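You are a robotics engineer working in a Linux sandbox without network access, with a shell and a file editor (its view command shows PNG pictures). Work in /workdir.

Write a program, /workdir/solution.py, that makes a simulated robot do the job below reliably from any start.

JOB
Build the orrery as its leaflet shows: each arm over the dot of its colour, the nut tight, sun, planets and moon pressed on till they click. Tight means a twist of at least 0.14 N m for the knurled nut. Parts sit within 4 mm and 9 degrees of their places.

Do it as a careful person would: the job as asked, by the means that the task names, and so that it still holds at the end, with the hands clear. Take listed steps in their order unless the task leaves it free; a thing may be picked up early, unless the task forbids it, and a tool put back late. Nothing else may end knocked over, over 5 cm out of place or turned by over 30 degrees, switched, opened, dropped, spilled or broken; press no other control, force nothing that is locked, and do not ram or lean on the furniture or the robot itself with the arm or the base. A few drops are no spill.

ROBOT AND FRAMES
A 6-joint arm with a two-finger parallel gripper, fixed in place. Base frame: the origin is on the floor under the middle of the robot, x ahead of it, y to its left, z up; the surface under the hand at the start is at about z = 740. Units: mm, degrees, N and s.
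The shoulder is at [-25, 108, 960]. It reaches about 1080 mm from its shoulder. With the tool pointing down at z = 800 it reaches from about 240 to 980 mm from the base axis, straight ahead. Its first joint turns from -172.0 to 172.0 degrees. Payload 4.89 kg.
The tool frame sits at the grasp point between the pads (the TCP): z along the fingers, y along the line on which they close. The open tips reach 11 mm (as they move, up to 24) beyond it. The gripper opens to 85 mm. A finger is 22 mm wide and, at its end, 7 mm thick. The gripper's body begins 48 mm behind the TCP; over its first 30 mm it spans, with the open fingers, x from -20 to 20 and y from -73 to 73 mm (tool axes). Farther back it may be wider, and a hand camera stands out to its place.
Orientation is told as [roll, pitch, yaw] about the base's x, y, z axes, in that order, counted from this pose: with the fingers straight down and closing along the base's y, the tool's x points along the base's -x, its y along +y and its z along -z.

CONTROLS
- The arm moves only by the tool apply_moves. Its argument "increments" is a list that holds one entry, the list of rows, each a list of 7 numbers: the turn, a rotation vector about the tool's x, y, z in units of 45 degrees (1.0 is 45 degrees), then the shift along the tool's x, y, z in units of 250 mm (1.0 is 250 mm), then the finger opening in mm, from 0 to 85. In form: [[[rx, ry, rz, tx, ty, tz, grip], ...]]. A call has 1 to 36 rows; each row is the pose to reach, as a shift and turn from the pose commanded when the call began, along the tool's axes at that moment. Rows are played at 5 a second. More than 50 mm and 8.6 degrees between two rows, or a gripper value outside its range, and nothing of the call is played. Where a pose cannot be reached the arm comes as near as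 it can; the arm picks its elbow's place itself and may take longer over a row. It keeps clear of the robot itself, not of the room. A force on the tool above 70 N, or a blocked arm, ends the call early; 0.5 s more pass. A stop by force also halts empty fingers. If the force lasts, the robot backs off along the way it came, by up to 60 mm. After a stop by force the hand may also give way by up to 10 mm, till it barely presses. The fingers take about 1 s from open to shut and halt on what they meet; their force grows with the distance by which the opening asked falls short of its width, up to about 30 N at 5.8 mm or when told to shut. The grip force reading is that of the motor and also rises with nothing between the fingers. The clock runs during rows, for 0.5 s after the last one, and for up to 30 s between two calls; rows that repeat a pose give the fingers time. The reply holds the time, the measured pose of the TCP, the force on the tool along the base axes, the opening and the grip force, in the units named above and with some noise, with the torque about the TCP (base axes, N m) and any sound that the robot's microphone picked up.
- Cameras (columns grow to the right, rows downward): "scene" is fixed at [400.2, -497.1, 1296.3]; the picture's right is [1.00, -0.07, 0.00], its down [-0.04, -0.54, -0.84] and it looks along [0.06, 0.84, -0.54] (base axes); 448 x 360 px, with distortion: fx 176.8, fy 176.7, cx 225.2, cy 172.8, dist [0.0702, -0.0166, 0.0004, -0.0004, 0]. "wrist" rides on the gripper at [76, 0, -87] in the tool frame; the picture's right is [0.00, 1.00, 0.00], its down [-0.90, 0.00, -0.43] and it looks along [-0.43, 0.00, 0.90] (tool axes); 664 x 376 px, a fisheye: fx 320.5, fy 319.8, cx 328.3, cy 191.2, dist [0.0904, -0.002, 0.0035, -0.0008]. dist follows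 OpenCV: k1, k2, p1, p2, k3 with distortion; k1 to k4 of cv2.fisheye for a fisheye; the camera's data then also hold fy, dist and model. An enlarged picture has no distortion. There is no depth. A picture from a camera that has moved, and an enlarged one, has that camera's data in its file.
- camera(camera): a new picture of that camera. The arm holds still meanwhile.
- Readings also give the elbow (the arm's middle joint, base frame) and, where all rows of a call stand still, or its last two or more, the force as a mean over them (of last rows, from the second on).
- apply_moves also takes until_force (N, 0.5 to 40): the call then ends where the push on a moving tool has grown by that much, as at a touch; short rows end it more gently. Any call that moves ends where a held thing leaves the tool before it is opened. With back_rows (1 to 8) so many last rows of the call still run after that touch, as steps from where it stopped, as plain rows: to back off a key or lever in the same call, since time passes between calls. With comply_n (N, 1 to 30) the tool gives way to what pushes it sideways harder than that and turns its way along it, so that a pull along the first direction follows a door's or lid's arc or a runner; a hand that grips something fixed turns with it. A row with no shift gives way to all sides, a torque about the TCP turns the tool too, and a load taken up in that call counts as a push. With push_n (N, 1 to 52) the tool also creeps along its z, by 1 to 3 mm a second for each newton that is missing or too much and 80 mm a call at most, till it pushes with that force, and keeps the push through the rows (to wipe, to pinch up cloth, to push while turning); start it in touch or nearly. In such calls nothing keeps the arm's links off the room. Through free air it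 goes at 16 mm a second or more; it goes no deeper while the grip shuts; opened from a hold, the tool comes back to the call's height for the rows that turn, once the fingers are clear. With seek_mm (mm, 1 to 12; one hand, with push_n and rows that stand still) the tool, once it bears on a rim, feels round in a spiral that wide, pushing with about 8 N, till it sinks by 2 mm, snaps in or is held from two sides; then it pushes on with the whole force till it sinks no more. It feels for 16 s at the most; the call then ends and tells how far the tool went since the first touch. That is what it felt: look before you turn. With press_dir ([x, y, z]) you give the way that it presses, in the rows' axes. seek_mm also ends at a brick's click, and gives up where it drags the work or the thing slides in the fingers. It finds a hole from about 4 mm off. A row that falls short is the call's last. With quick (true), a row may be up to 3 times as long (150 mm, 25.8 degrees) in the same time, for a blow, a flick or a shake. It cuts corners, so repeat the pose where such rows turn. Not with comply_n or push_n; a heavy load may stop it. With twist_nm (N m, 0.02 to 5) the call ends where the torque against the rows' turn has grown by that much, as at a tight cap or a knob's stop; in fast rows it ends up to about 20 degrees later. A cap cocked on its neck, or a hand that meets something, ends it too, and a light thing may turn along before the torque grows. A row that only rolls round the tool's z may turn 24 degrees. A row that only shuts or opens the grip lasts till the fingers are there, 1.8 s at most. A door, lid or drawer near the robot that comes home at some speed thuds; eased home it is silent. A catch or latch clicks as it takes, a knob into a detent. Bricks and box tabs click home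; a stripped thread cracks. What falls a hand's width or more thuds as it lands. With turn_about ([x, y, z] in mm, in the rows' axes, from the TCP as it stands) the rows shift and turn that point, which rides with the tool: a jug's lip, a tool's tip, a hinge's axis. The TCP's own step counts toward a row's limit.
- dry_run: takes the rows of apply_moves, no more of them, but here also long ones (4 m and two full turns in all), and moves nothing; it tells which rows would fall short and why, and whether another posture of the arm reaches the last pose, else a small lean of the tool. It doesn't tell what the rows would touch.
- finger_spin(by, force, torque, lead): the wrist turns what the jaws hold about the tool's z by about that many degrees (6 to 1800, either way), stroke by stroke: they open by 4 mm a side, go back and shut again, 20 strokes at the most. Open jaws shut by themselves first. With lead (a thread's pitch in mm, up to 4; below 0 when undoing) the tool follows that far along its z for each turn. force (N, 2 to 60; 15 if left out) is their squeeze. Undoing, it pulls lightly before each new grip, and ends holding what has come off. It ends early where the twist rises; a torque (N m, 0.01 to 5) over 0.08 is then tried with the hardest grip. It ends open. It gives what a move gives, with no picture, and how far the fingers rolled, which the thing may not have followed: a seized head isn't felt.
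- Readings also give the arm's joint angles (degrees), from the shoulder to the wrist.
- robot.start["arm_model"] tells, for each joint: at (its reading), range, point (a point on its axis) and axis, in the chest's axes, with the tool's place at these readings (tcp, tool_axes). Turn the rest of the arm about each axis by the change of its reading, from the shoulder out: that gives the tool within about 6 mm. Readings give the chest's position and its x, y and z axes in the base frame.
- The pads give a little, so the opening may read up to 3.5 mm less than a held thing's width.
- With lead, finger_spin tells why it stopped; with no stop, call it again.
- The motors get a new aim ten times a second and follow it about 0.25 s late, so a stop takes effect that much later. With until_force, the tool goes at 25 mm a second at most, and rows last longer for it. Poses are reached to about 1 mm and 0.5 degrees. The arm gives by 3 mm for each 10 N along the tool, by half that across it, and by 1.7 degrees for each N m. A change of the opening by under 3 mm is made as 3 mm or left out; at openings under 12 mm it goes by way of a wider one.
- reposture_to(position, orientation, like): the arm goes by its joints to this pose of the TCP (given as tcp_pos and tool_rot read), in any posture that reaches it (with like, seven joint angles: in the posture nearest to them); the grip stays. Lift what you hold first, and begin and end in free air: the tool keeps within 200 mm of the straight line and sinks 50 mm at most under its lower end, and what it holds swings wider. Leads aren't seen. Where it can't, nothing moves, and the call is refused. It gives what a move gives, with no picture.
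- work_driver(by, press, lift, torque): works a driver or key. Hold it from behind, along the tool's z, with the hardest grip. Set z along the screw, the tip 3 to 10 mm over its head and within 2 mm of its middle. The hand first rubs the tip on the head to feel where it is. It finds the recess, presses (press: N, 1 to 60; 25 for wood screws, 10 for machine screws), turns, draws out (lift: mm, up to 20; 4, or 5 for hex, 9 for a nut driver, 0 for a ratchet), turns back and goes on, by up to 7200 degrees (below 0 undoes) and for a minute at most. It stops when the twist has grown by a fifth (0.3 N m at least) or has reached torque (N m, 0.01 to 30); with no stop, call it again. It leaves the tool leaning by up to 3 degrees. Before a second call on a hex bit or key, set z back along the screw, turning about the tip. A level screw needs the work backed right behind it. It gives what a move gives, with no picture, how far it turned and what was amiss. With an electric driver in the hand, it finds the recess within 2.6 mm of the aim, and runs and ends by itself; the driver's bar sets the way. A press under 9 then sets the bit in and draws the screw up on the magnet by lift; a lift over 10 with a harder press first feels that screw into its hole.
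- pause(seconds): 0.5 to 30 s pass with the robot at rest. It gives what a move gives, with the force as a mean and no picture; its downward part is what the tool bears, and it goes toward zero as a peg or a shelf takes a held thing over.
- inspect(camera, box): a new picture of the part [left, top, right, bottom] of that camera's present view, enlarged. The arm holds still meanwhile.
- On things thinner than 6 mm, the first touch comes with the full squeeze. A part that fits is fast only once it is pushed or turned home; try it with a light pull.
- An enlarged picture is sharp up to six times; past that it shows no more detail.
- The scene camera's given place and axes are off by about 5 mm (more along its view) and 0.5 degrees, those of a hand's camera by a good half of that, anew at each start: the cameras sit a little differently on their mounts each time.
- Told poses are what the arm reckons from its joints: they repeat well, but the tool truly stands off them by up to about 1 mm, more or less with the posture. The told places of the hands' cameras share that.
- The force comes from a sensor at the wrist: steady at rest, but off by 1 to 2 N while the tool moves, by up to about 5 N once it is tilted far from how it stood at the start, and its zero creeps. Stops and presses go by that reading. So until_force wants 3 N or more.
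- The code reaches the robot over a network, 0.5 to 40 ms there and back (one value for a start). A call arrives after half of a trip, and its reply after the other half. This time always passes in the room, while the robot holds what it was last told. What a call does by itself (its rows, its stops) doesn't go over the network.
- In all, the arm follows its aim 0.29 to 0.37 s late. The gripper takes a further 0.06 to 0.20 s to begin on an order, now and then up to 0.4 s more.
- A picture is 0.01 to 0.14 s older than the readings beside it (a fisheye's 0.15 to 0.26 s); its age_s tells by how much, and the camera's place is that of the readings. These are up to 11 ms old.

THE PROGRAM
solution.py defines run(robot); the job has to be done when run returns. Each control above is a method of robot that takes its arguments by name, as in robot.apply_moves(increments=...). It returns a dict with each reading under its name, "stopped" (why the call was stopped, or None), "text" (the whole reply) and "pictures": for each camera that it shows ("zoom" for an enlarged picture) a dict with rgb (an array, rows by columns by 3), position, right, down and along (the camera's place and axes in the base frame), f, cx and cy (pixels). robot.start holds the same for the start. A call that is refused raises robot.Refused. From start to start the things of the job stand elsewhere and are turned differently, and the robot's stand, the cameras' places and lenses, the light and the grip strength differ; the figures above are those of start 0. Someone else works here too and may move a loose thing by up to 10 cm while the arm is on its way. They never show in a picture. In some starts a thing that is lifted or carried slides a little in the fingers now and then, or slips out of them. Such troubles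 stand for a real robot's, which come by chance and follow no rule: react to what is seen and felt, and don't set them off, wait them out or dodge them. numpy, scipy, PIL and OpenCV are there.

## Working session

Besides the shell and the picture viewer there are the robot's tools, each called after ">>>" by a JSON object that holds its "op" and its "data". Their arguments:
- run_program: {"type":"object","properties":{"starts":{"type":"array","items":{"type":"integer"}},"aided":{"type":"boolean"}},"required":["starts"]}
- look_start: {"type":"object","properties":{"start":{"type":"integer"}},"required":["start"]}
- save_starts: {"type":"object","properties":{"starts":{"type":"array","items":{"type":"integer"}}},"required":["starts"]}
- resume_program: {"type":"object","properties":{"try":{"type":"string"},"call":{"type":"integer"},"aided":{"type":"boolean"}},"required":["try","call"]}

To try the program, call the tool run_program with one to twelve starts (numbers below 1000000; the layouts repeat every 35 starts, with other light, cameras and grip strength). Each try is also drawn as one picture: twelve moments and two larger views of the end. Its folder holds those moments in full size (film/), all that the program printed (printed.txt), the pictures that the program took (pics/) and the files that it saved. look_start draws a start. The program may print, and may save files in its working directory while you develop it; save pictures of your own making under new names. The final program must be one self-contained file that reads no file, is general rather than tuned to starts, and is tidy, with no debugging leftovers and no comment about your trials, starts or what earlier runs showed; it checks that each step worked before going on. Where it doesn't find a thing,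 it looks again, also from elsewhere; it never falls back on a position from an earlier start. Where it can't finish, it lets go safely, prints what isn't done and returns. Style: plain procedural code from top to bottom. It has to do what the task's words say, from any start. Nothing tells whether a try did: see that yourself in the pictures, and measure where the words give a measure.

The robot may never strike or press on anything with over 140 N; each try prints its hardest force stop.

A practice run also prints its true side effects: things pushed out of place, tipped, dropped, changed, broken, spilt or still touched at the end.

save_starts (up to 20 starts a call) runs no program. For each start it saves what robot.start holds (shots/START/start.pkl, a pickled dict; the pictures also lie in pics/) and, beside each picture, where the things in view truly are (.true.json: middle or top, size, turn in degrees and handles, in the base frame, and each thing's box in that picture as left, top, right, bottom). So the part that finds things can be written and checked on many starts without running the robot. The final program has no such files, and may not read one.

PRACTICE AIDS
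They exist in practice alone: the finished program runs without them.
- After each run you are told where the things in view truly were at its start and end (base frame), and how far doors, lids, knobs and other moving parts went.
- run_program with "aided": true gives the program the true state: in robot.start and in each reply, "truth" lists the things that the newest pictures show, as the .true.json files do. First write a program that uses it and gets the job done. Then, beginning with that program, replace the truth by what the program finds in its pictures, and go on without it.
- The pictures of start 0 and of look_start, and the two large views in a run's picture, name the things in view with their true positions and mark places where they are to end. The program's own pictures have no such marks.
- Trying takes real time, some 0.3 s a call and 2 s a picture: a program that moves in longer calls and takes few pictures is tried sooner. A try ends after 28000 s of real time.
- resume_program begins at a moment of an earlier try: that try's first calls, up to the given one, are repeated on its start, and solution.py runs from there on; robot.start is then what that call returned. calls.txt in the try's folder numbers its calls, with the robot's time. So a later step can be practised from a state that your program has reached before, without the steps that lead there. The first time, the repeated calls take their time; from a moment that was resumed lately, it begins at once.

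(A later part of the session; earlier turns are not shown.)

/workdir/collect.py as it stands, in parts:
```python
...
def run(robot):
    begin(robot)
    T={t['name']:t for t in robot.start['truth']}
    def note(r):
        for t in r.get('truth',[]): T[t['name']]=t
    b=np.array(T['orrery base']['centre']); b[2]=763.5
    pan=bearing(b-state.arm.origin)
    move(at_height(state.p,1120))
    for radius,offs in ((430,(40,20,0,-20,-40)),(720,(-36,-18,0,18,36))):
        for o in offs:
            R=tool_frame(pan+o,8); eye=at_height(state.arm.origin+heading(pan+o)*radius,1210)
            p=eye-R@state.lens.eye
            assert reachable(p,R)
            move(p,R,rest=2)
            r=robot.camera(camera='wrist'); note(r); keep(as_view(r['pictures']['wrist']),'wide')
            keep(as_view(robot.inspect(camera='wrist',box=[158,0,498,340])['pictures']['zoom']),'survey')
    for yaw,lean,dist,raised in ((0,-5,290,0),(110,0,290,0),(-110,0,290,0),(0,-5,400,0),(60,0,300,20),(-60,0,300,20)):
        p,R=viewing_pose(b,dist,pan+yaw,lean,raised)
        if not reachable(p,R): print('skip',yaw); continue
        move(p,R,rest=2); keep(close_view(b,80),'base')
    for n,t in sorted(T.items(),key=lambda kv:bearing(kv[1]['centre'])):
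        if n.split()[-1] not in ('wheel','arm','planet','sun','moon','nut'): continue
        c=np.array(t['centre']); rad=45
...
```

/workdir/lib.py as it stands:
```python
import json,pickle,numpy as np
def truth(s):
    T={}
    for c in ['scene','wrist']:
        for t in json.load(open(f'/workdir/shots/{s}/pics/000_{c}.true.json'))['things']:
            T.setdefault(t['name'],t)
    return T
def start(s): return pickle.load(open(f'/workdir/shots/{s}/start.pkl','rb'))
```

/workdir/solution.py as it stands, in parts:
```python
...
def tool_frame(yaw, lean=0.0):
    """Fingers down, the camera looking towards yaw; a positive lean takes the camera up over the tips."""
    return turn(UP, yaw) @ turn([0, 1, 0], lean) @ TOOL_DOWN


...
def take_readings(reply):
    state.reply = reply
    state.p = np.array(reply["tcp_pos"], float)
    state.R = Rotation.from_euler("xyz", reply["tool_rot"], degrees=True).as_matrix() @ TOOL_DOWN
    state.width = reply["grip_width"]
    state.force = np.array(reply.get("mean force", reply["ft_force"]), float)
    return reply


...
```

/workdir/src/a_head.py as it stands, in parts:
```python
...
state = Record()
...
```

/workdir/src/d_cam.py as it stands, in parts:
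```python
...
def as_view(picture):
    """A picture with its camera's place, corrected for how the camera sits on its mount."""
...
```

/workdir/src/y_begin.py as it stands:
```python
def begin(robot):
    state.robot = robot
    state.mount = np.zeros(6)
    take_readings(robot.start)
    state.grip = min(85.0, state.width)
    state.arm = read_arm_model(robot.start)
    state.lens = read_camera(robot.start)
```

>>> {"op": "run_program", "data": {"starts": [0,1,2,3,4,5,6,7,8,9,10,11], "aided": true}}

```text
start 0: the program crashed; ended at 11 s after 16 calls; force stops 0; side effects: none; picture: runs/010_start0/film.png
truly, at the start (base frame, mm): orrery base middle [776.0, 249.0, 812.0], turned -34.0 degrees; gear wheel middle [683.0, 10.0, 745.0], turned -117.0 degrees; purple arm middle [672.0, 343.0, 786.0], turned 32.0 degrees; orange arm middle [481.0, 239.0, 780.0], turned -47.0 degrees; red arm middle [510.0, 421.0, 774.0], turned 44.0 degrees; blue arm middle [634.0, 429.0, 768.0], turned 21.0 degrees; green arm middle [915.0, 298.0, 762.0], turned -45.0 degrees; black arm middle [604.0, 206.0, 756.0], turned -142.0 degrees; purple planet middle [671.0, 64.0, 755.0], turned 78.0 degrees; orange planet middle [888.0, -3.0, 765.0], turned -91.0 degrees; red planet middle [947.0, 213.0, 747.0], turned -102.0 degrees; blue planet middle [1033.0, 84.0, 761.0], turned -141.0 degrees; green planet middle [803.0, 39.0, 748.0], turned 170.0 degrees; black planet middle [774.0, -30.0, 746.0], turned 139.0 degrees; knurled nut middle [805.0, 412.0, 746.0], turned 7.0 degrees; yellow sun middle [875.0, 104.0, 756.0], turned 30.0 degrees
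truly, at the end (base frame, mm): orrery base middle [776.0, 249.0, 812.0], turned -34.0 degrees; gear wheel middle [683.0, 10.0, 745.0], turned -117.0 degrees; purple arm middle [672.0, 343.0, 786.0], turned 32.0 degrees; orange arm middle [481.0, 239.0, 780.0], turned -47.0 degrees; red arm middle [510.0, 421.0, 774.0], turned 44.0 degrees; blue arm middle [634.0, 429.0, 768.0], turned 21.0 degrees; green arm middle [915.0, 298.0, 762.0], turned -45.0 degrees; black arm middle [604.0, 206.0, 756.0], turned -142.0 degrees; purple planet middle [671.0, 64.0, 755.0], turned 78.0 degrees; orange planet middle [888.0, -3.0, 765.0], turned -91.0 degrees; red planet middle [947.0, 213.0, 747.0], turned -102.0 degrees; blue planet middle [1033.0, 84.0, 761.0], turned -141.0 degrees; white moon middle [917.0, 174.0, 746.0], turned -8.0 degrees; green planet middle [803.0, 39.0, 748.0], turned 170.0 degrees; black planet middle [774.0, -30.0, 746.0], turned 139.0 degrees; knurled nut middle [805.0, 412.0, 746.0], turned 7.0 degrees
Traceback (most recent call last):
  File "solution.py", line 293, in run
    assert reachable(p,R)
           ~~~~~~~~~^^^^^
AssertionError

start 1: the program crashed; ended at 12 s after 16 calls; force stops 0; side effects: none; picture: runs/010_start1/film.png
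truly, at the start (base frame, mm): orrery base middle [757.0, 311.0, 812.0], turned -45.0 degrees; gear wheel middle [731.0, 75.0, 745.0], turned 78.0 degrees; purple arm middle [737.0, 497.0, 786.0], turned 56.0 degrees; orange arm middle [507.0, 531.0, 780.0], turned 24.0 degrees; red arm middle [605.0, 640.0, 774.0], turned -64.0 degrees; blue arm middle [502.0, 405.0, 768.0], turned 37.0 degrees; green arm middle [822.0, 442.0, 762.0], turned 117.0 degrees; black arm middle [568.0, 199.0, 756.0], turned 61.0 degrees; purple planet middle [1045.0, 119.0, 755.0], turned 61.0 degrees; orange planet middle [891.0, 283.0, 753.0], turned 17.0 degrees; red planet middle [958.0, 339.0, 747.0], turned 86.0 degrees; blue planet middle [658.0, 263.0, 749.0], turned -39.0 degrees; green planet middle [815.0, 167.0, 748.0], turned 48.0 degrees; black planet middle [992.0, 121.0, 746.0], turned -166.0 degrees; knurled nut middle [676.0, 189.0, 746.0], turned 147.0 degrees; yellow sun middle [696.0, 118.0, 756.0], turned -108.0 degrees
truly, at the end (base frame, mm): orrery base middle [757.0, 311.0, 812.0], turned -45.0 degrees; gear wheel middle [731.0, 75.0, 745.0], turned 78.0 degrees; purple arm middle [737.0, 497.0, 786.0], turned 56.0 degrees; orange arm middle [507.0, 531.0, 780.0], turned 24.0 degrees; red arm middle [605.0, 640.0, 774.0], turned -64.0 degrees; blue arm middle [502.0, 405.0, 768.0], turned 37.0 degrees; green arm middle [822.0, 442.0, 762.0], turned 117.0 degrees; black arm middle [568.0, 199.0, 756.0], turned 61.0 degrees; purple planet middle [1045.0, 119.0, 755.0], turned 61.0 degrees; orange planet middle [891.0, 283.0, 753.0], turned 17.0 degrees; red planet middle [958.0, 339.0, 747.0], turned 86.0 degrees; blue planet middle [658.0, 263.0, 749.0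], turned -39.0 degrees; white moon middle [755.0, 152.0, 746.0], turned -94.0 degrees; green planet middle [815.0, 167.0, 748.0], turned 48.0 degrees; black planet middle [992.0, 121.0, 746.0], turned -166.0 degrees; knurled nut middle [676.0, 189.0, 746.0], turned 147.0 degrees
Traceback (most recent call last):
  File "solution.py", line 293, in run
    assert reachable(p,R)
           ~~~~~~~~~^^^^^
AssertionError

start 2: the program crashed; ended at 12 s after 16 calls; force stops 0; side effects: none; picture: runs/010_start2/film.png
truly, at the start (base frame, mm): orrery base middle [615.0, 311.0, 812.0], turned -45.0 degrees; gear wheel middle [684.0, 187.0, 745.0], turned -33.0 degrees; purple arm middle [540.0, 120.0, 786.0], turned -14.0 degrees; orange arm middle [406.0, 564.0, 780.0], turned 28.0 degrees; red arm middle [370.0, 382.0, 774.0], turned 31.0 degrees; blue arm middle [484.0, 413.0, 768.0], turned -43.0 degrees; green arm middle [581.0, 510.0, 762.0], turned -168.0 degrees; black arm middle [444.0, 212.0, 756.0], turned -173.0 degrees; purple planet middle [948.0, 185.0, 755.0], turned -55.0 degrees; orange planet middle [760.0, 120.0, 765.0], turned -127.0 degrees; blue planet middle [677.0, 433.0, 749.0], turned 93.0 degrees; knurled nut middle [578.0, -50.0, 746.0], turned -119.0 degrees; yellow sun middle [688.0, 179.0, 765.0], turned 127.0 degrees; green candle middle [191.0, 474.0, 795.0], turned -45.0 degrees; green candle middle [148.0, 431.0, 795.0], turned -45.0 degrees; green candle middle [233.0, 516.0, 795.0], turned -45.0 degrees
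truly, at the end (base frame, mm): orrery base middle [615.0, 311.0, 812.0], turned -45.0 degrees; gear wheel middle [684.0, 187.0, 745.0], turned -33.0 degrees; purple arm middle [540.0, 120.0, 786.0], turned -14.0 degrees; orange arm middle [406.0, 564.0, 780.0], turned 28.0 degrees; red arm middle [370.0, 382.0, 774.0], turned 31.0 degrees; blue arm middle [484.0, 413.0, 768.0], turned -43.0 degrees; green arm middle [581.0, 510.0, 762.0], turned -168.0 degrees; black arm middle [444.0, 212.0, 756.0], turned -173.0 degrees; purple planet middle [948.0, 185.0, 755.0], turned -55.0 degrees; orange planet middle [760.0, 120.0, 765.0], turned -127.0 degrees; red planet middle [737.0, 285.0, 747.0], turned -10.0 degrees; blue planet middle [677.0, 433.0, 749.0], turned 93.0 degrees; white moon middle [751.0, 344.0, 746.0], turned -71.0 degrees; green planet middle [817.0, 295.0, 748.0], turned -50.0 degrees; black planet middle [635.0, 25.0, 746.0], turned 166.0 degrees; knurled nut middle [578.0, -50.0, 746.0], turned -119.0 degrees
Traceback (most recent call last):
  File "solution.py", line 293, in run
    assert reachable(p,R)
           ~~~~~~~~~^^^^^
AssertionError

start 3: the program crashed; ended at 12 s after 16 calls; force stops 0; side effects: none; picture: runs/010_start3/film.png
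truly, at the start (base frame, mm): orrery base middle [637.0, 283.0, 812.0], turned -45.0 degrees; gear wheel middle [686.0, -115.0, 745.0], turned -147.0 degrees; purple arm middle [524.0, 403.0, 786.0], turned 72.0 degrees; orange arm middle [442.0, 460.0, 780.0], turned -149.0 degrees; red arm middle [429.0, 570.0, 774.0], turned 45.0 degrees; blue arm middle [443.0, 236.0, 768.0], turned -32.0 degrees; green arm middle [724.0, 456.0, 762.0], turned -140.0 degrees; black arm middle [789.0, 335.0, 756.0], turned 97.0 degrees; purple planet middle [581.0, 155.0, 755.0], turned -75.0 degrees; orange planet middle [637.0, -91.0, 752.0], turned -58.0 degrees; red planet middle [743.0, -56.0, 747.0], turned 82.0 degrees; blue planet middle [927.0, 115.0, 749.0], turned -172.0 degrees; white moon middle [831.0, 255.0, 746.0], turned -103.0 degrees; black planet middle [720.0, 366.0, 746.0], turned 3.0 degrees; knurled nut middle [586.0, 513.0, 746.0], turned -38.0 degrees; yellow sun middle [707.0, 229.0, 758.0], turned 177.0 degrees
truly, at the end (base frame, mm): orrery base middle [637.0, 283.0, 812.0], turned -45.0 degrees; gear wheel middle [686.0, -115.0, 745.0], turned -147.0 degrees; purple arm middle [524.0, 403.0, 786.0], turned 72.0 degrees; orange arm middle [442.0, 460.0, 780.0], turned -149.0 degrees; red arm middle [429.0, 570.0, 774.0], turned 45.0 degrees; blue arm middle [443.0, 236.0, 768.0], turned -32.0 degrees; green arm middle [724.0, 456.0, 762.0], turned -140.0 degrees; black arm middle [789.0, 335.0, 756.0], turned 97.0 degrees; purple planet middle [581.0, 155.0, 755.0], turned -75.0 degrees; orange planet middle [637.0, -91.0, 752.0], turned -58.0 degrees; red planet middle [743.0, -56.0, 747.0], turned 82.0 degrees; white moon middle [831.0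, 255.0, 746.0], turned -103.0 degrees; black planet middle [720.0, 366.0, 746.0], turned 3.0 degrees; knurled nut middle [586.0, 513.0, 746.0], turned -38.0 degrees; yellow sun middle [707.0, 229.0, 758.0], turned 177.0 degrees
Traceback (most recent call last):
  File "solution.py", line 293, in run
    assert reachable(p,R)
           ~~~~~~~~~^^^^^
AssertionError

start 4: the program crashed; ended at 12 s after 16 calls; force stops 0; side effects: none; picture: runs/010_start4/film.png
truly, at the start (base frame, mm): orrery base middle [719.0, 260.0, 812.0], turned 48.0 degrees; gear wheel middle [753.0, -107.0, 745.0], turned -80.0 degrees; purple arm middle [543.0, 168.0, 786.0], turned -71.0 degrees; orange arm middle [449.0, 410.0, 780.0], turned 49.0 degrees; red arm middle [619.0, 345.0, 774.0], turned -147.0 degrees; blue arm middle [455.0, 308.0, 768.0], turned -115.0 degrees; green arm middle [608.0, 459.0, 762.0], turned 171.0 degrees; black arm middle [529.0, 32.0, 756.0], turned 127.0 degrees; purple planet middle [841.0, 82.0, 767.0], turned 148.0 degrees; orange planet middle [742.0, 37.0, 753.0], turned 159.0 degrees; red planet middle [613.0, 59.0, 747.0], turned 146.0 degrees; blue planet middle [806.0, 367.0, 749.0], turned -6.0 degrees; white moon middle [850.0, 307.0, 746.0], turned 37.0 degrees; black planet middle [833.0, 209.0, 746.0], turned 8.0 degrees; knurled nut middle [655.0, 115.0, 746.0], turned 72.0 degrees; yellow sun middle [1043.0, 87.0, 756.0], turned 45.0 degrees
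truly, at the end (base frame, mm): orrery base middle [719.0, 260.0, 812.0], turned 48.0 degrees; gear wheel middle [753.0, -107.0, 745.0], turned -80.0 degrees; purple arm middle [543.0, 168.0, 786.0], turned -71.0 degrees; orange arm middle [449.0, 410.0, 780.0], turned 49.0 degrees; red arm middle [619.0, 345.0, 774.0], turned -147.0 degrees; blue arm middle [455.0, 308.0, 768.0], turned -115.0 degrees; green arm middle [608.0, 459.0, 762.0], turned 171.0 degrees; black arm middle [529.0, 32.0, 756.0], turned 127.0 degrees; purple planet middle [841.0, 82.0, 767.0], turned 148.0 degrees; orange planet middle [742.0, 37.0, 753.0], turned 159.0 degrees; red planet middle [613.0, 59.0, 747.0], turned 146.0 degrees; blue planet middle [806.0, 367.0, 749.0], turned -6.0 degrees; white moon middle [850.0, 307.0, 746.0], turned 37.0 degrees; green planet middle [928.0, 234.0, 748.0], turned 95.0 degrees; black planet middle [833.0, 209.0, 746.0], turned 8.0 degrees; knurled nut middle [655.0, 115.0, 746.0], turned 72.0 degrees
Traceback (most recent call last):
  File "solution.py", line 293, in run
    assert reachable(p,R)
           ~~~~~~~~~^^^^^
AssertionError

start 5: the program crashed; ended at 12 s after 16 calls; force stops 0; side effects: none; picture: runs/010_start5/film.png
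truly, at the start (base frame, mm): orrery base middle [656.0, 392.0, 812.0], turned -48.0 degrees; gear wheel middle [632.0, 93.0, 745.0], turned 168.0 degrees; purple arm middle [546.0, 262.0, 786.0], turned -85.0 degrees; orange arm middle [436.0, 385.0, 780.0], turned 128.0 degrees; red arm middle [417.0, 554.0, 774.0], turned 73.0 degrees; blue arm middle [528.0, 534.0, 768.0], turned 36.0 degrees; green arm middle [614.0, 666.0, 762.0], turned -76.0 degrees; black arm middle [708.0, 570.0, 756.0], turned 130.0 degrees; purple planet middle [713.0, 203.0, 755.0], turned 121.0 degrees; orange planet middle [1002.0, 224.0, 753.0], turned 153.0 degrees; red planet middle [797.0, 316.0, 747.0], turned -134.0 degrees; white moon middle [870.0, 146.0, 746.0], turned -37.0 degrees; green planet middle [911.0, 240.0, 760.0], turned -145.0 degrees; knurled nut middle [879.0, 397.0, 746.0], turned 76.0 degrees; yellow sun middle [748.0, 481.0, 756.0], turned 176.0 degrees; green candle middle [219.0, 502.0, 795.0], turned -45.0 degrees
truly, at the end (base frame, mm): orrery base middle [656.0, 392.0, 812.0], turned -48.0 degrees; gear wheel middle [632.0, 93.0, 745.0], turned 168.0 degrees; purple arm middle [546.0, 262.0, 786.0], turned -85.0 degrees; orange arm middle [436.0, 385.0, 780.0], turned 128.0 degrees; red arm middle [417.0, 554.0, 774.0], turned 73.0 degrees; blue arm middle [528.0, 534.0, 768.0], turned 36.0 degrees; green arm middle [614.0, 666.0, 762.0], turned -76.0 degrees; black arm middle [708.0, 570.0, 756.0], turned 130.0 degrees; purple planet middle [713.0, 203.0, 755.0], turned 121.0 degrees; orange planet middle [1002.0, 224.0, 753.0], turned 153.0 degrees; red planet middle [797.0, 316.0, 747.0], turned -134.0 degrees; green planet middle [911.0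, 240.0, 760.0], turned -145.0 degrees; black planet middle [801.0, 381.0, 746.0], turned 70.0 degrees; knurled nut middle [879.0, 397.0, 746.0], turned 76.0 degrees; yellow sun middle [748.0, 481.0, 756.0], turned 176.0 degrees
Traceback (most recent call last):
  File "solution.py", line 293, in run
    assert reachable(p,R)
           ~~~~~~~~~^^^^^
AssertionError

start 6: the program crashed; ended at 13 s after 16 calls; force stops 0; side effects: none; picture: runs/010_start6/film.png
truly, at the start (base frame, mm): orrery base middle [754.0, 292.0, 812.0], turned 49.0 degrees; gear wheel middle [1027.0, 14.0, 745.0], turned -169.0 degrees; purple arm middle [496.0, 283.0, 786.0], turned -134.0 degrees; orange arm middle [439.0, 408.0, 780.0], turned 49.0 degrees; red arm middle [439.0, 492.0, 774.0], turned 51.0 degrees; blue arm middle [519.0, 389.0, 768.0], turned 48.0 degrees; green arm middle [610.0, 376.0, 762.0], turned 62.0 degrees; black arm middle [574.0, 82.0, 756.0], turned -99.0 degrees; purple planet middle [795.0, 149.0, 755.0], turned -152.0 degrees; orange planet middle [802.0, -70.0, 753.0], turned 74.0 degrees; red planet middle [621.0, 158.0, 747.0], turned 67.0 degrees; blue planet middle [923.0, 247.0, 749.0], turned -138.0 degrees; white moon middle [951.0, 189.0, 746.0], turned 53.0 degrees; green planet middle [882.0, 216.0, 748.0], turned 111.0 degrees; black planet middle [567.0, 268.0, 746.0], turned -157.0 degrees; knurled nut middle [678.0, 431.0, 746.0], turned -152.0 degrees
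truly, at the end (base frame, mm): orrery base middle [754.0, 292.0, 812.0], turned 49.0 degrees; gear wheel middle [1027.0, 14.0, 745.0], turned -169.0 degrees; purple arm middle [496.0, 283.0, 786.0], turned -134.0 degrees; orange arm middle [439.0, 408.0, 780.0], turned 49.0 degrees; red arm middle [439.0, 492.0, 774.0], turned 51.0 degrees; blue arm middle [519.0, 389.0, 768.0], turned 48.0 degrees; green arm middle [610.0, 376.0, 762.0], turned 62.0 degrees; black arm middle [574.0, 82.0, 756.0], turned -99.0 degrees; purple planet middle [795.0, 149.0, 755.0], turned -152.0 degrees; orange planet middle [802.0, -70.0, 753.0], turned 74.0 degrees; red planet middle [621.0, 158.0, 747.0], turned 67.0 degrees; blue planet middle [923.0, 247.0, 749.0], turned -138.0 degrees; white moon middle [951.0, 189.0, 746.0], turned 53.0 degrees; green planet middle [882.0, 216.0, 748.0], turned 111.0 degrees; black planet middle [567.0, 268.0, 746.0], turned -157.0 degrees; knurled nut middle [678.0, 431.0, 746.0], turned -152.0 degrees
Traceback (most recent call last):
  File "solution.py", line 293, in run
    assert reachable(p,R)
           ~~~~~~~~~^^^^^
AssertionError

start 7: the program crashed; ended at 13 s after 16 calls; force stops 0; side effects: none; picture: runs/010_start7/film.png
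truly, at the start (base frame, mm): orrery base middle [503.0, 526.0, 812.0], turned -43.0 degrees; gear wheel middle [822.0, 294.0, 745.0], turned 72.0 degrees; purple arm middle [399.0, 345.0, 786.0], turned -19.0 degrees; orange arm middle [305.0, 696.0, 780.0], turned 39.0 degrees; red arm middle [237.0, 716.0, 774.0], turned 43.0 degrees; blue arm middle [230.0, 540.0, 768.0], turned 47.0 degrees; green arm middle [460.0, 693.0, 762.0], turned 109.0 degrees; black arm middle [265.0, 427.0, 756.0], turned 169.0 degrees; purple planet middle [737.0, 514.0, 755.0], turned 147.0 degrees; orange planet middle [679.0, 482.0, 753.0], turned -10.0 degrees; red planet middle [583.0, 188.0, 747.0], turned -25.0 degrees; blue planet middle [805.0, 263.0, 752.0], turned -16.0 degrees; white moon middle [817.0, 404.0, 746.0], turned -36.0 degrees; green planet middle [762.0, 275.0, 748.0], turned 24.0 degrees; black planet middle [534.0, 647.0, 746.0], turned 93.0 degrees; knurled nut middle [646.0, 597.0, 746.0], turned -165.0 degrees
truly, at the end (base frame, mm): orrery base middle [503.0, 526.0, 812.0], turned -43.0 degrees; gear wheel middle [822.0, 294.0, 745.0], turned 72.0 degrees; purple arm middle [399.0, 345.0, 786.0], turned -19.0 degrees; orange arm middle [305.0, 696.0, 780.0], turned 39.0 degrees; red arm middle [237.0, 716.0, 774.0], turned 43.0 degrees; blue arm middle [230.0, 540.0, 768.0], turned 47.0 degrees; green arm middle [460.0, 693.0, 762.0], turned 109.0 degrees; black arm middle [265.0, 427.0, 756.0], turned 169.0 degrees; purple planet middle [737.0, 514.0, 755.0], turned 147.0 degrees; orange planet middle [679.0, 482.0, 753.0], turned -10.0 degrees; red planet middle [583.0, 188.0, 747.0], turned -25.0 degrees; blue planet middle [805.0, 263.0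, 752.0], turned -16.0 degrees; green planet middle [762.0, 275.0, 748.0], turned 24.0 degrees; black planet middle [534.0, 647.0, 746.0], turned 93.0 degrees; knurled nut middle [646.0, 597.0, 746.0], turned -165.0 degrees; yellow sun middle [532.0, 274.0, 756.0], turned -109.0 degrees
Traceback (most recent call last):
  File "solution.py", line 293, in run
    assert reachable(p,R)
           ~~~~~~~~~^^^^^
AssertionError

start 8: the program crashed; ended at 11 s after 16 calls; force stops 0; side effects: none; picture: runs/010_start8/film.png
truly, at the start (base frame, mm): orrery base middle [706.0, 74.0, 812.0], turned -86.0 degrees; gear wheel middle [562.0, -94.0, 745.0], turned -105.0 degrees; purple arm middle [496.0, 195.0, 786.0], turned 95.0 degrees; orange arm middle [748.0, 379.0, 780.0], turned 2.0 degrees; red arm middle [701.0, 439.0, 774.0], turned -6.0 degrees; blue arm middle [782.0, 312.0, 768.0], turned 17.0 degrees; green arm middle [734.0, 206.0, 762.0], turned -25.0 degrees; black arm middle [552.0, 6.0, 756.0], turned -176.0 degrees; purple planet middle [611.0, -72.0, 755.0], turned -177.0 degrees; orange planet middle [718.0, -154.0, 765.0], turned 26.0 degrees; red planet middle [765.0, -83.0, 747.0], turned 75.0 degrees; blue planet middle [569.0, -225.0, 749.0], turned 166.0 degrees; green planet middle [896.0, -10.0, 748.0], turned -146.0 degrees; knurled nut middle [782.0, -45.0, 746.0], turned 20.0 degrees; yellow sun middle [891.0, -168.0, 755.0], turned 162.0 degrees; green candle middle [520.0, 500.0, 795.0], turned -90.0 degrees
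truly, at the end (base frame, mm): orrery base middle [706.0, 74.0, 812.0], turned -86.0 degrees; gear wheel middle [562.0, -94.0, 745.0], turned -105.0 degrees; purple arm middle [496.0, 195.0, 786.0], turned 95.0 degrees; orange arm middle [748.0, 379.0, 780.0], turned 2.0 degrees; red arm middle [701.0, 439.0, 774.0], turned -6.0 degrees; blue arm middle [782.0, 312.0, 768.0], turned 17.0 degrees; green arm middle [734.0, 206.0, 762.0], turned -25.0 degrees; black arm middle [552.0, 6.0, 756.0], turned -176.0 degrees; purple planet middle [611.0, -72.0, 755.0], turned -177.0 degrees; orange planet middle [718.0, -154.0, 765.0], turned 26.0 degrees; red planet middle [765.0, -83.0, 747.0], turned 75.0 degrees; blue planet middle [569.0, -225.0, 749.0], turned 166.0 degrees; white moon middle [889.0, -118.0, 746.0], turned -19.0 degrees; green planet middle [896.0, -10.0, 748.0], turned -146.0 degrees; black planet middle [828.0, -27.0, 746.0], turned 86.0 degrees; knurled nut middle [782.0, -45.0, 746.0], turned 20.0 degrees
Traceback (most recent call last):
  File "solution.py", line 293, in run
    assert reachable(p,R)
           ~~~~~~~~~^^^^^
AssertionError

start 9: the program crashed; ended at 13 s after 16 calls; force stops 0; side effects: none; picture: runs/010_start9/film.png
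truly, at the start (base frame, mm): orrery base middle [536.0, 495.0, 812.0], turned -152.0 degrees; gear wheel middle [282.0, 407.0, 745.0], turned -24.0 degrees; purple arm middle [337.0, 569.0, 786.0], turned 44.0 degrees; orange arm middle [424.0, 765.0, 780.0], turned 23.0 degrees; red arm middle [217.0, 624.0, 774.0], turned 27.0 degrees; blue arm middle [318.0, 622.0, 768.0], turned 46.0 degrees; green arm middle [501.0, 695.0, 762.0], turned -97.0 degrees; black arm middle [395.0, 551.0, 756.0], turned 31.0 degrees; purple planet middle [547.0, 255.0, 755.0], turned -62.0 degrees; orange planet middle [748.0, 479.0, 753.0], turned -43.0 degrees; red planet middle [411.0, 439.0, 747.0], turned -153.0 degrees; blue planet middle [569.0, 354.0, 749.0], turned 39.0 degrees; white moon middle [729.0, 412.0, 758.0], turned 130.0 degrees; green planet middle [732.0, 532.0, 748.0], turned -128.0 degrees; black planet middle [802.0, 254.0, 746.0], turned 130.0 degrees; knurled nut middle [735.0, 502.0, 746.0], turned 92.0 degrees
truly, at the end (base frame, mm): orrery base middle [536.0, 495.0, 812.0], turned -152.0 degrees; gear wheel middle [282.0, 407.0, 745.0], turned -24.0 degrees; purple arm middle [337.0, 569.0, 786.0], turned 44.0 degrees; orange arm middle [424.0, 765.0, 780.0], turned 23.0 degrees; red arm middle [217.0, 624.0, 774.0], turned 27.0 degrees; blue arm middle [318.0, 622.0, 768.0], turned 46.0 degrees; green arm middle [501.0, 695.0, 762.0], turned -97.0 degrees; black arm middle [395.0, 551.0, 756.0], turned 31.0 degrees; purple planet middle [547.0, 255.0, 755.0], turned -62.0 degrees; orange planet middle [748.0, 479.0, 753.0], turned -43.0 degrees; red planet middle [411.0, 439.0, 747.0], turned -153.0 degrees; blue planet middle [569.0, 354.0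, 749.0], turned 39.0 degrees; white moon middle [729.0, 412.0, 758.0], turned 130.0 degrees; green planet middle [732.0, 532.0, 748.0], turned -128.0 degrees; black planet middle [802.0, 254.0, 746.0], turned 130.0 degrees; knurled nut middle [735.0, 502.0, 746.0], turned 92.0 degrees
Traceback (most recent call last):
  File "solution.py", line 293, in run
    assert reachable(p,R)
           ~~~~~~~~~^^^^^
AssertionError

start 10: the program crashed; ended at 12 s after 16 calls; force stops 0; side effects: none; picture: runs/010_start10/film.png
truly, at the start (base frame, mm): orrery base middle [696.0, 334.0, 812.0], turned -51.0 degrees; gear wheel middle [628.0, 68.0, 745.0], turned 108.0 degrees; purple arm middle [689.0, 522.0, 786.0], turned -150.0 degrees; orange arm middle [451.0, 460.0, 780.0], turned 31.0 degrees; red arm middle [372.0, 308.0, 774.0], turned -131.0 degrees; blue arm middle [505.0, 393.0, 768.0], turned 65.0 degrees; green arm middle [605.0, 580.0, 762.0], turned -32.0 degrees; black arm middle [817.0, 399.0, 756.0], turned -66.0 degrees; purple planet middle [848.0, 284.0, 755.0], turned -8.0 degrees; orange planet middle [790.0, 248.0, 753.0], turned 49.0 degrees; white moon middle [586.0, 71.0, 751.0], turned 97.0 degrees; knurled nut middle [542.0, 221.0, 746.0], turned -5.0 degrees; yellow sun middle [788.0, 87.0, 768.0], turned 146.0 degrees; green candle middle [219.0, 431.0, 795.0], turned -45.0 degrees; green candle middle [262.0, 474.0, 795.0], turned -45.0 degrees; green candle middle [304.0, 516.0, 795.0], turned -45.0 degrees
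truly, at the end (base frame, mm): orrery base middle [696.0, 334.0, 812.0], turned -51.0 degrees; gear wheel middle [628.0, 68.0, 745.0], turned 108.0 degrees; purple arm middle [689.0, 522.0, 786.0], turned -150.0 degrees; orange arm middle [451.0, 460.0, 780.0], turned 31.0 degrees; red arm middle [372.0, 308.0, 774.0], turned -131.0 degrees; blue arm middle [505.0, 393.0, 768.0], turned 65.0 degrees; green arm middle [605.0, 580.0, 762.0], turned -32.0 degrees; black arm middle [817.0, 399.0, 756.0], turned -66.0 degrees; purple planet middle [848.0, 284.0, 755.0], turned -8.0 degrees; orange planet middle [790.0, 248.0, 753.0], turned 49.0 degrees; blue planet middle [554.0, 189.0, 749.0], turned -100.0 degrees; white moon middle [586.0, 71.0, 751.0], turned 97.0 degrees; green planet middle [623.0, 190.0, 748.0], turned -87.0 degrees; knurled nut middle [542.0, 221.0, 746.0], turned -5.0 degrees; yellow sun middle [788.0, 87.0, 768.0], turned 146.0 degrees
Traceback (most recent call last):
  File "solution.py", line 293, in run
    assert reachable(p,R)
           ~~~~~~~~~^^^^^
AssertionError

start 11: the program crashed; ended at 11 s after 16 calls; force stops 0; side effects: none; picture: runs/010_start11/film.png
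truly, at the start (base frame, mm): orrery base middle [700.0, -297.0, 812.0], turned -135.0 degrees; gear wheel middle [442.0, -237.0, 745.0], turned 37.0 degrees; purple arm middle [711.0, -58.0, 786.0], turned 174.0 degrees; orange arm middle [775.0, 69.0, 780.0], turned -36.0 degrees; red arm middle [1005.0, -197.0, 774.0], turned 5.0 degrees; blue arm middle [911.0, -290.0, 768.0], turned 171.0 degrees; green arm middle [567.0, -148.0, 762.0], turned -158.0 degrees; black arm middle [814.0, -142.0, 756.0], turned -120.0 degrees; purple planet middle [591.0, -363.0, 755.0], turned -24.0 degrees; orange planet middle [510.0, -448.0, 764.0], turned -99.0 degrees; red planet middle [737.0, -518.0, 747.0], turned -85.0 degrees; blue planet middle [784.0, -478.0, 749.0], turned 167.0 degrees; white moon middle [628.0, -589.0, 746.0], turned 94.0 degrees; green planet middle [534.0, -300.0, 748.0], turned -49.0 degrees; black planet middle [692.0, -489.0, 746.0], turned 158.0 degrees; knurled nut middle [826.0, -414.0, 746.0], turned 29.0 degrees
truly, at the end (base frame, mm): orrery base middle [700.0, -297.0, 812.0], turned -135.0 degrees; gear wheel middle [442.0, -237.0, 745.0], turned 37.0 degrees; purple arm middle [711.0, -58.0, 786.0], turned 174.0 degrees; orange arm middle [775.0, 69.0, 780.0], turned -36.0 degrees; red arm middle [1005.0, -197.0, 774.0], turned 5.0 degrees; blue arm middle [911.0, -290.0, 768.0], turned 171.0 degrees; green arm middle [567.0, -148.0, 762.0], turned -158.0 degrees; black arm middle [814.0, -142.0, 756.0], turned -120.0 degrees; purple planet middle [591.0, -363.0, 755.0], turned -24.0 degrees; orange planet middle [510.0, -448.0, 764.0], turned -99.0 degrees; red planet middle [737.0, -518.0, 747.0], turned -85.0 degrees;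 blue planet middle [784.0, -478.0, 749.0], turned 167.0 degrees; green planet middle [534.0, -300.0, 748.0], turned -49.0 degrees; black planet middle [692.0, -489.0, 746.0], turned 158.0 degrees; knurled nut middle [826.0, -414.0, 746.0], turned 29.0 degrees; yellow sun middle [376.0, -365.0, 756.0], turned 149.0 degrees
Traceback (most recent call last):
  File "solution.py", line 293, in run
    assert reachable(p,R)
           ~~~~~~~~~^^^^^
AssertionError
```

```bash
cd /workdir; cat > fake.py <<'E'
"""kinematic stand-in: python3 fake.py start ; checks rows and reach, black pictures"""
import sys,runpy,numpy as np
from lib import *
from scipy.spatial.transform import Rotation as Rot
class Fake:
    class Refused(Exception): pass
    def __init__(s,n,M):
        s.start=start(n); s.start['truth']=list(truth(n).values()); s.M=M
        s.p=np.array(s.start['tcp_pos']); s.R=Rot.from_euler('xyz',s.start['tool_rot'],degrees=True).as_matrix()@np.diag([-1.,1,-1]); s.g=85; s.t=0;s.n=0
    def rep(s): return dict(tcp_pos=s.p,tool_rot=Rot.from_matrix(s.R@np.diag([-1.,1,-1])).as_euler('xyz',degrees=True),grip_width=s.g,ft_force=[0,0,0],stopped=None,text='')
    def apply_moves(s,increments,**k):
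        p0,R0=s.p,s.R; assert len(increments[0])<=36
        for r in increments[0]:
            r=np.array(r); p=p0+R0@r[3:6]*250; R=R0@Rot.from_rotvec(r[:3]*45,degrees=True).as_matrix()
            assert np.linalg.norm(p-s.p)<50 and np.degrees(Rot.from_matrix(s.R.T@R).magnitude())<8.6
            if not s.M['reachable'](p,R,0): print('unreachable',p.round(),s.M['posture'](p,R).joints.round())
            s.p,s.R,s.g=p,R,r[6]; s.t+=.2
        return s.rep()
    def camera(s,camera): s.n+=1; return dict(pictures={'wrist':s.start['pictures']['wrist']})
    def inspect(s,camera,box): s.n+=1; return dict(pictures={'zoom':s.start['pictures']['wrist']})
if __name__=='__main__':
    import os; src=os.path.abspath('solution.py'); os.chdir('/tmp')
    for n in map(int,sys.argv[1:]):
        M={}; exec(open(src).read(),M); f=Fake(n,M); M['run'](f); print(n,'ok',round(f.t),f.n)
E
python3 - <<'E'
s=open('/workdir/collect.py').read()
s=s.replace("for radius,offs in ((430,(40,20,0,-20,-40)),(720,(-36,-18,0,18,36))):","for radius,spin,lean,offs in ((420,0,5,(44,22,0,-22,-44)),(800,150,22,(-30,-15,0,15,30))):")
s=s.replace("tool_frame(pan+o,8)","tool_frame(pan+o+spin,lean)")
s=s.replace("b=np.array(T['orrery base']['centre'])","b=np.array(T['orrery base']['centre'],float)")
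open('/workdir/collect.py','w').write(s)
E
cat src/[a-d]_*.py src/y_begin.py collect.py > solution.py; python3 fake.py 0 1 6 11 22 2>&1 | head -30
```

```text
0 ok 97 50
1 ok 98 50
6 ok 95 50
11 ok 98 50
22 ok 98 50
```

>>> {"op": "run_program", "data": {"starts": [0,2,3,7,13,24], "aided": true}}

```text
start 0: the program ran to its end; ended at 131 s after 95 calls; force stops 0; side effects: none; picture: runs/011_start0/film.png
truly, at the start (base frame, mm): orrery base middle [776.0, 249.0, 812.0], turned -34.0 degrees; gear wheel middle [683.0, 10.0, 745.0], turned -117.0 degrees; purple arm middle [672.0, 343.0, 786.0], turned 32.0 degrees; orange arm middle [481.0, 239.0, 780.0], turned -47.0 degrees; red arm middle [510.0, 421.0, 774.0], turned 44.0 degrees; blue arm middle [634.0, 429.0, 768.0], turned 21.0 degrees; green arm middle [915.0, 298.0, 762.0], turned -45.0 degrees; black arm middle [604.0, 206.0, 756.0], turned -142.0 degrees; purple planet middle [671.0, 64.0, 755.0], turned 78.0 degrees; orange planet middle [888.0, -3.0, 765.0], turned -91.0 degrees; red planet middle [947.0, 213.0, 747.0], turned -102.0 degrees; blue planet middle [1033.0, 84.0, 761.0], turned -141.0 degrees; green planet middle [803.0, 39.0, 748.0], turned 170.0 degrees; black planet middle [774.0, -30.0, 746.0], turned 139.0 degrees; knurled nut middle [805.0, 412.0, 746.0], turned 7.0 degrees; yellow sun middle [875.0, 104.0, 756.0], turned 30.0 degrees
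truly, at the end (base frame, mm): orrery base middle [735.0, 161.0, 812.0], turned -36.0 degrees; gear wheel middle [683.0, 10.0, 745.0], turned -117.0 degrees; purple arm middle [672.0, 343.0, 786.0], turned 32.0 degrees; orange arm middle [481.0, 239.0, 780.0], turned -47.0 degrees; red arm middle [510.0, 421.0, 774.0], turned 44.0 degrees; blue arm middle [634.0, 429.0, 768.0], turned 21.0 degrees; green arm middle [915.0, 298.0, 762.0], turned -45.0 degrees; black arm middle [604.0, 206.0, 756.0], turned -142.0 degrees; purple planet middle [671.0, 64.0, 755.0], turned 78.0 degrees; orange planet middle [888.0, -3.0, 765.0], turned -91.0 degrees; red planet middle [947.0, 213.0, 747.0], turned -102.0 degrees; blue planet middle [1033.0, 84.0, 761.0], turned -141.0 degrees; white moon middle [917.0, 174.0, 746.0], turned -8.0 degrees; green planet middle [803.0, 39.0, 748.0], turned 170.0 degrees; black planet middle [774.0, -30.0, 746.0], turned 139.0 degrees; knurled nut middle [805.0, 412.0, 746.0], turned 7.0 degrees

start 2: the program ran to its end; ended at 134 s after 95 calls; force stops 0; side effects: none; picture: runs/011_start2/film.png
truly, at the start (base frame, mm): orrery base middle [615.0, 311.0, 812.0], turned -45.0 degrees; gear wheel middle [684.0, 187.0, 745.0], turned -33.0 degrees; purple arm middle [540.0, 120.0, 786.0], turned -14.0 degrees; orange arm middle [406.0, 564.0, 780.0], turned 28.0 degrees; red arm middle [370.0, 382.0, 774.0], turned 31.0 degrees; blue arm middle [484.0, 413.0, 768.0], turned -43.0 degrees; green arm middle [581.0, 510.0, 762.0], turned -168.0 degrees; black arm middle [444.0, 212.0, 756.0], turned -173.0 degrees; purple planet middle [948.0, 185.0, 755.0], turned -55.0 degrees; orange planet middle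 [760.0, 120.0, 765.0], turned -127.0 degrees; blue planet middle [677.0, 433.0, 749.0], turned 93.0 degrees; knurled nut middle [578.0, -50.0, 746.0], turned -119.0 degrees; yellow sun middle [688.0, 179.0, 765.0], turned 127.0 degrees; green candle middle [191.0, 474.0, 795.0], turned -45.0 degrees; green candle middle [148.0, 431.0, 795.0], turned -45.0 degrees; green candle middle [233.0, 516.0, 795.0], turned -45.0 degrees
truly, at the end (base frame, mm): orrery base middle [615.0, 311.0, 812.0], turned -45.0 degrees; gear wheel middle [684.0, 187.0, 745.0], turned -33.0 degrees; purple arm middle [540.0, 120.0, 786.0], turned -14.0 degrees; orange arm middle [406.0, 564.0, 780.0], turned 28.0 degrees; red arm middle [370.0, 382.0, 774.0], turned 31.0 degrees; blue arm middle [484.0, 413.0, 768.0], turned -43.0 degrees; green arm middle [581.0, 510.0, 762.0], turned -168.0 degrees; black arm middle [444.0, 212.0, 756.0], turned -173.0 degrees; purple planet middle [948.0, 185.0, 755.0], turned -55.0 degrees; orange planet middle [760.0, 120.0, 765.0], turned -127.0 degrees; red planet middle [737.0, 285.0, 747.0], turned -10.0 degrees; blue planet middle [677.0, 433.0, 749.0], turned 93.0 degrees; white moon middle [751.0, 344.0, 746.0], turned -71.0 degrees; green planet middle [817.0, 295.0, 748.0], turned -50.0 degrees; knurled nut middle [578.0, -50.0, 746.0], turned -119.0 degrees; yellow sun middle [688.0, 179.0, 765.0], turned 127.0 degrees

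start 3: the program ran to its end; ended at 136 s after 95 calls; force stops 0; side effects: none; picture: runs/011_start3/film.png
truly, at the start (base frame, mm): orrery base middle [637.0, 283.0, 812.0], turned -45.0 degrees; gear wheel middle [686.0, -115.0, 745.0], turned -147.0 degrees; purple arm middle [524.0, 403.0, 786.0], turned 72.0 degrees; orange arm middle [442.0, 460.0, 780.0], turned -149.0 degrees; red arm middle [429.0, 570.0, 774.0], turned 45.0 degrees; blue arm middle [443.0, 236.0, 768.0], turned -32.0 degrees; green arm middle [724.0, 456.0, 762.0], turned -140.0 degrees; black arm middle [789.0, 335.0, 756.0], turned 97.0 degrees; purple planet middle [581.0, 155.0, 755.0], turned -75.0 degrees; orange planet middle [637.0, -91.0, 752.0], turned -58.0 degrees; red planet middle [743.0, -56.0, 747.0], turned 82.0 degrees; blue planet middle [927.0, 115.0, 749.0], turned -172.0 degrees; white moon middle [831.0, 255.0, 746.0], turned -103.0 degrees; black planet middle [720.0, 366.0, 746.0], turned 3.0 degrees; knurled nut middle [586.0, 513.0, 746.0], turned -38.0 degrees; yellow sun middle [707.0, 229.0, 758.0], turned 177.0 degrees
truly, at the end (base frame, mm): orrery base middle [637.0, 283.0, 812.0], turned -45.0 degrees; purple arm middle [524.0, 403.0, 786.0], turned 72.0 degrees; orange arm middle [442.0, 460.0, 780.0], turned -149.0 degrees; red arm middle [429.0, 570.0, 774.0], turned 45.0 degrees; blue arm middle [443.0, 236.0, 768.0], turned -32.0 degrees; green arm middle [724.0, 456.0, 762.0], turned -140.0 degrees; black arm middle [789.0, 335.0, 756.0], turned 97.0 degrees; purple planet middle [581.0, 155.0, 755.0], turned -75.0 degrees; white moon middle [831.0, 255.0, 746.0], turned -103.0 degrees; black planet middle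 [720.0, 366.0, 746.0], turned 3.0 degrees; knurled nut middle [586.0, 513.0, 746.0], turned -38.0 degrees; yellow sun middle [707.0, 229.0, 758.0], turned 177.0 degrees; green candle middle [311.0, 523.0, 795.0], turned -45.0 degrees; green candle middle [269.0, 481.0, 795.0], turned -45.0 degrees; green candle middle [226.0, 438.0, 795.0], turned -45.0 degrees; sconce middle [274.0, 588.0, 759.0], turned -45.0 degrees

start 7: the program ran to its end; ended at 137 s after 95 calls; force stops 0; side effects: none; picture: runs/011_start7/film.png
truly, at the start (base frame, mm): orrery base middle [503.0, 526.0, 812.0], turned -43.0 degrees; gear wheel middle [822.0, 294.0, 745.0], turned 72.0 degrees; purple arm middle [399.0, 345.0, 786.0], turned -19.0 degrees; orange arm middle [305.0, 696.0, 780.0], turned 39.0 degrees; red arm middle [237.0, 716.0, 774.0], turned 43.0 degrees; blue arm middle [230.0, 540.0, 768.0], turned 47.0 degrees; green arm middle [460.0, 693.0, 762.0], turned 109.0 degrees; black arm middle [265.0, 427.0, 756.0], turned 169.0 degrees; purple planet middle [737.0, 514.0, 755.0], turned 147.0 degrees; orange planet middle [679.0, 482.0, 753.0], turned -10.0 degrees; red planet middle [583.0, 188.0, 747.0], turned -25.0 degrees; blue planet middle [805.0, 263.0, 752.0], turned -16.0 degrees; white moon middle [817.0, 404.0, 746.0], turned -36.0 degrees; green planet middle [762.0, 275.0, 748.0], turned 24.0 degrees; black planet middle [534.0, 647.0, 746.0], turned 93.0 degrees; knurled nut middle [646.0, 597.0, 746.0], turned -165.0 degrees
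truly, at the end (base frame, mm): orrery base middle [503.0, 526.0, 812.0], turned -43.0 degrees; purple arm middle [399.0, 345.0, 786.0], turned -19.0 degrees; orange arm middle [305.0, 696.0, 780.0], turned 39.0 degrees; red arm middle [237.0, 716.0, 774.0], turned 43.0 degrees; blue arm middle [230.0, 540.0, 768.0], turned 47.0 degrees; green arm middle [460.0, 693.0, 762.0], turned 109.0 degrees; black arm middle [265.0, 427.0, 756.0], turned 169.0 degrees; purple planet middle [737.0, 514.0, 755.0], turned 147.0 degrees; orange planet middle [679.0, 482.0, 753.0], turned -10.0 degrees; black planet middle [534.0, 647.0, 746.0], turned 93.0 degrees; knurled nut middle [646.0, 597.0, 746.0], turned -165.0 degrees; green candle middle [127.0, 693.0, 795.0], turned -45.0 degrees; green candle middle [170.0, 735.0, 795.0], turned -45.0 degrees; green candle middle [85.0, 651.0, 795.0], turned -45.0 degrees; candle block middle [106.0, 672.0, 752.0], turned -45.0 degrees; green candle middle [42.0, 608.0, 795.0], turned -45.0 degrees

start 13: the program ran to its end; ended at 134 s after 95 calls; force stops 0; side effects: none; picture: runs/011_start13/film.png
truly, at the start (base frame, mm): orrery base middle [698.0, 267.0, 812.0], turned -49.0 degrees; gear wheel middle [759.0, 151.0, 745.0], turned -33.0 degrees; purple arm middle [580.0, 386.0, 786.0], turned 39.0 degrees; orange arm middle [485.0, 481.0, 780.0], turned 73.0 degrees; red arm middle [464.0, 174.0, 774.0], turned 147.0 degrees; blue arm middle [558.0, 439.0, 768.0], turned 48.0 degrees; green arm middle [523.0, 256.0, 762.0], turned -134.0 degrees; black arm middle [636.0, 96.0, 756.0], turned -88.0 degrees; purple planet middle [760.0, 115.0, 758.0], turned 153.0 degrees; orange planet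 middle [978.0, 62.0, 753.0], turned 171.0 degrees; blue planet middle [790.0, 402.0, 749.0], turned -86.0 degrees; white moon middle [855.0, 232.0, 746.0], turned -136.0 degrees; green planet middle [803.0, 29.0, 748.0], turned 36.0 degrees; black planet middle [880.0, 384.0, 746.0], turned -8.0 degrees; yellow sun middle [602.0, 171.0, 756.0], turned 146.0 degrees; green candle middle [297.0, 438.0, 795.0], turned -45.0 degrees
truly, at the end (base frame, mm): orrery base middle [698.0, 267.0, 812.0], turned -49.0 degrees; gear wheel middle [759.0, 151.0, 745.0], turned -33.0 degrees; purple arm middle [580.0, 386.0, 786.0], turned 39.0 degrees; orange arm middle [485.0, 481.0, 780.0], turned 73.0 degrees; red arm middle [464.0, 174.0, 774.0], turned 147.0 degrees; blue arm middle [558.0, 439.0, 768.0], turned 48.0 degrees; green arm middle [523.0, 256.0, 762.0], turned -134.0 degrees; black arm middle [636.0, 96.0, 756.0], turned -88.0 degrees; purple planet middle [760.0, 115.0, 758.0], turned 153.0 degrees; orange planet middle [978.0, 62.0, 753.0], turned 171.0 degrees; red planet middle [1086.0, 93.0, 747.0], turned -142.0 degrees; white moon middle [855.0, 232.0, 746.0], turned -136.0 degrees; green planet middle [803.0, 29.0, 748.0], turned 36.0 degrees; knurled nut middle [1054.0, 103.0, 746.0], turned -62.0 degrees; yellow sun middle [602.0, 171.0, 756.0], turned 146.0 degrees; green candle middle [339.0, 481.0, 795.0], turned -45.0 degrees

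start 24: the program ran to its end; ended at 135 s after 95 calls; force stops 0; side effects: none; picture: runs/011_start24/film.png
truly, at the start (base frame, mm): orrery base middle [721.0, 205.0, 812.0], turned -45.0 degrees; gear wheel middle [806.0, 301.0, 745.0], turned 62.0 degrees; purple arm middle [494.0, 264.0, 786.0], turned 39.0 degrees; orange arm middle [535.0, 148.0, 780.0], turned -129.0 degrees; red arm middle [505.0, 402.0, 774.0], turned 12.0 degrees; blue arm middle [633.0, 468.0, 768.0], turned -34.0 degrees; green arm middle [586.0, 67.0, 762.0], turned 44.0 degrees; black arm middle [407.0, 337.0, 756.0], turned 135.0 degrees; purple planet middle [1005.0, 8.0, 755.0], turned 128.0 degrees; orange planet middle [707.0, -9.0, 753.0], turned 167.0 degrees; blue planet middle [724.0, -47.0, 749.0], turned 78.0 degrees; white moon middle [917.0, 216.0, 746.0], turned -154.0 degrees; green planet middle [800.0, -49.0, 748.0], turned -173.0 degrees; black planet middle [997.0, 68.0, 752.0], turned -120.0 degrees; knurled nut middle [1054.0, 48.0, 746.0], turned 146.0 degrees; yellow sun middle [796.0, 283.0, 764.0], turned 68.0 degrees
truly, at the end (base frame, mm): orrery base middle [721.0, 205.0, 812.0], turned -45.0 degrees; gear wheel middle [806.0, 301.0, 745.0], turned 62.0 degrees; purple arm middle [494.0, 264.0, 786.0], turned 39.0 degrees; orange arm middle [535.0, 148.0, 780.0], turned -129.0 degrees; red arm middle [505.0, 402.0, 774.0], turned 12.0 degrees; blue arm middle [633.0, 468.0, 768.0], turned -34.0 degrees; green arm middle [586.0, 67.0, 762.0], turned 44.0 degrees; black arm middle [407.0, 337.0, 756.0], turned 135.0 degrees; purple planet middle [1005.0, 8.0, 755.0], turned 128.0 degrees; orange planet middle [707.0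, -9.0, 753.0], turned 167.0 degrees; red planet middle [854.0, 113.0, 747.0], turned -170.0 degrees; blue planet middle [724.0, -47.0, 749.0], turned 78.0 degrees; green planet middle [800.0, -49.0, 748.0], turned -173.0 degrees; black planet middle [997.0, 68.0, 752.0], turned -120.0 degrees; knurled nut middle [1054.0, 48.0, 746.0], turned 146.0 degrees; yellow sun middle [796.0, 283.0, 764.0], turned 68.0 degrees
```

```bash
cd /workdir
cat > dev.py <<'E'
import glob,pickle,numpy as np,cv2,sys,time
np.set_printoptions(precision=2,suppress=True,linewidth=200)
from lib import *
for f in sorted(glob.glob('/workdir/src/[a-y]_*.py')): exec(compile(open(f).read(),f,'exec'))
class Stub:
    def __init__(s,n): s.start=start(n%35)
def load(path):
    n=int(path.split('start')[1].split('/')[0].split('_')[0]); begin(Stub(n))
    T,L=pickle.load(open(path+'/log.pkl','rb')); V={}
    for e in L:
        state.p,state.R,state.width=e['p'],e['R'],e['width']
        v=as_view(dict(e['told'],rgb=cv2.imdecode(e['png'],1))); V.setdefault(e['tag'],[]).append(v)
    return T,V
def sheet(ims,cols,out='/tmp/m.png',sc=1.0):
    ims=[cv2.resize(np.ascontiguousarray(i if i.ndim==3 else np.dstack([i]*3)).astype(np.uint8),None,fx=sc,fy=sc,interpolation=cv2.INTER_AREA) for i in ims]
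    h=max(i.shape[0] for i in ims);w=max(i.shape[1] for i in ims)
    ims=[cv2.copyMakeBorder(i,0,h-i.shape[0],0,w-i.shape[1],0) for i in ims]
    while len(ims)%cols: ims.append(ims[0]*0)
    cv2.imwrite(out,np.vstack([np.hstack(ims[i:i+cols]) for i in range(0,len(ims),cols)])[:,:,::-1])
def dots(im,uv,col=(0,255,255),r=1):
    for u in np.reshape(uv,(-1,2)):
        if np.all(np.abs(u)<5000): cv2.circle(im,(int(round(u[0]*16)),int(round(u[1]*16))),int(r*16),col,-1,cv2.LINE_AA,4)
    return im
E
python3 -c "
from dev import *
T,V=load('runs/011_start13')
sheet([v.rgb for v in V['wide']][1:],3,sc=.9)
sheet([v.rgb for v in V['survey']][5:9],2,'/tmp/m2.png')
print(V['survey'][0].focal)
"
```

```text
[526.6 526.6]
```

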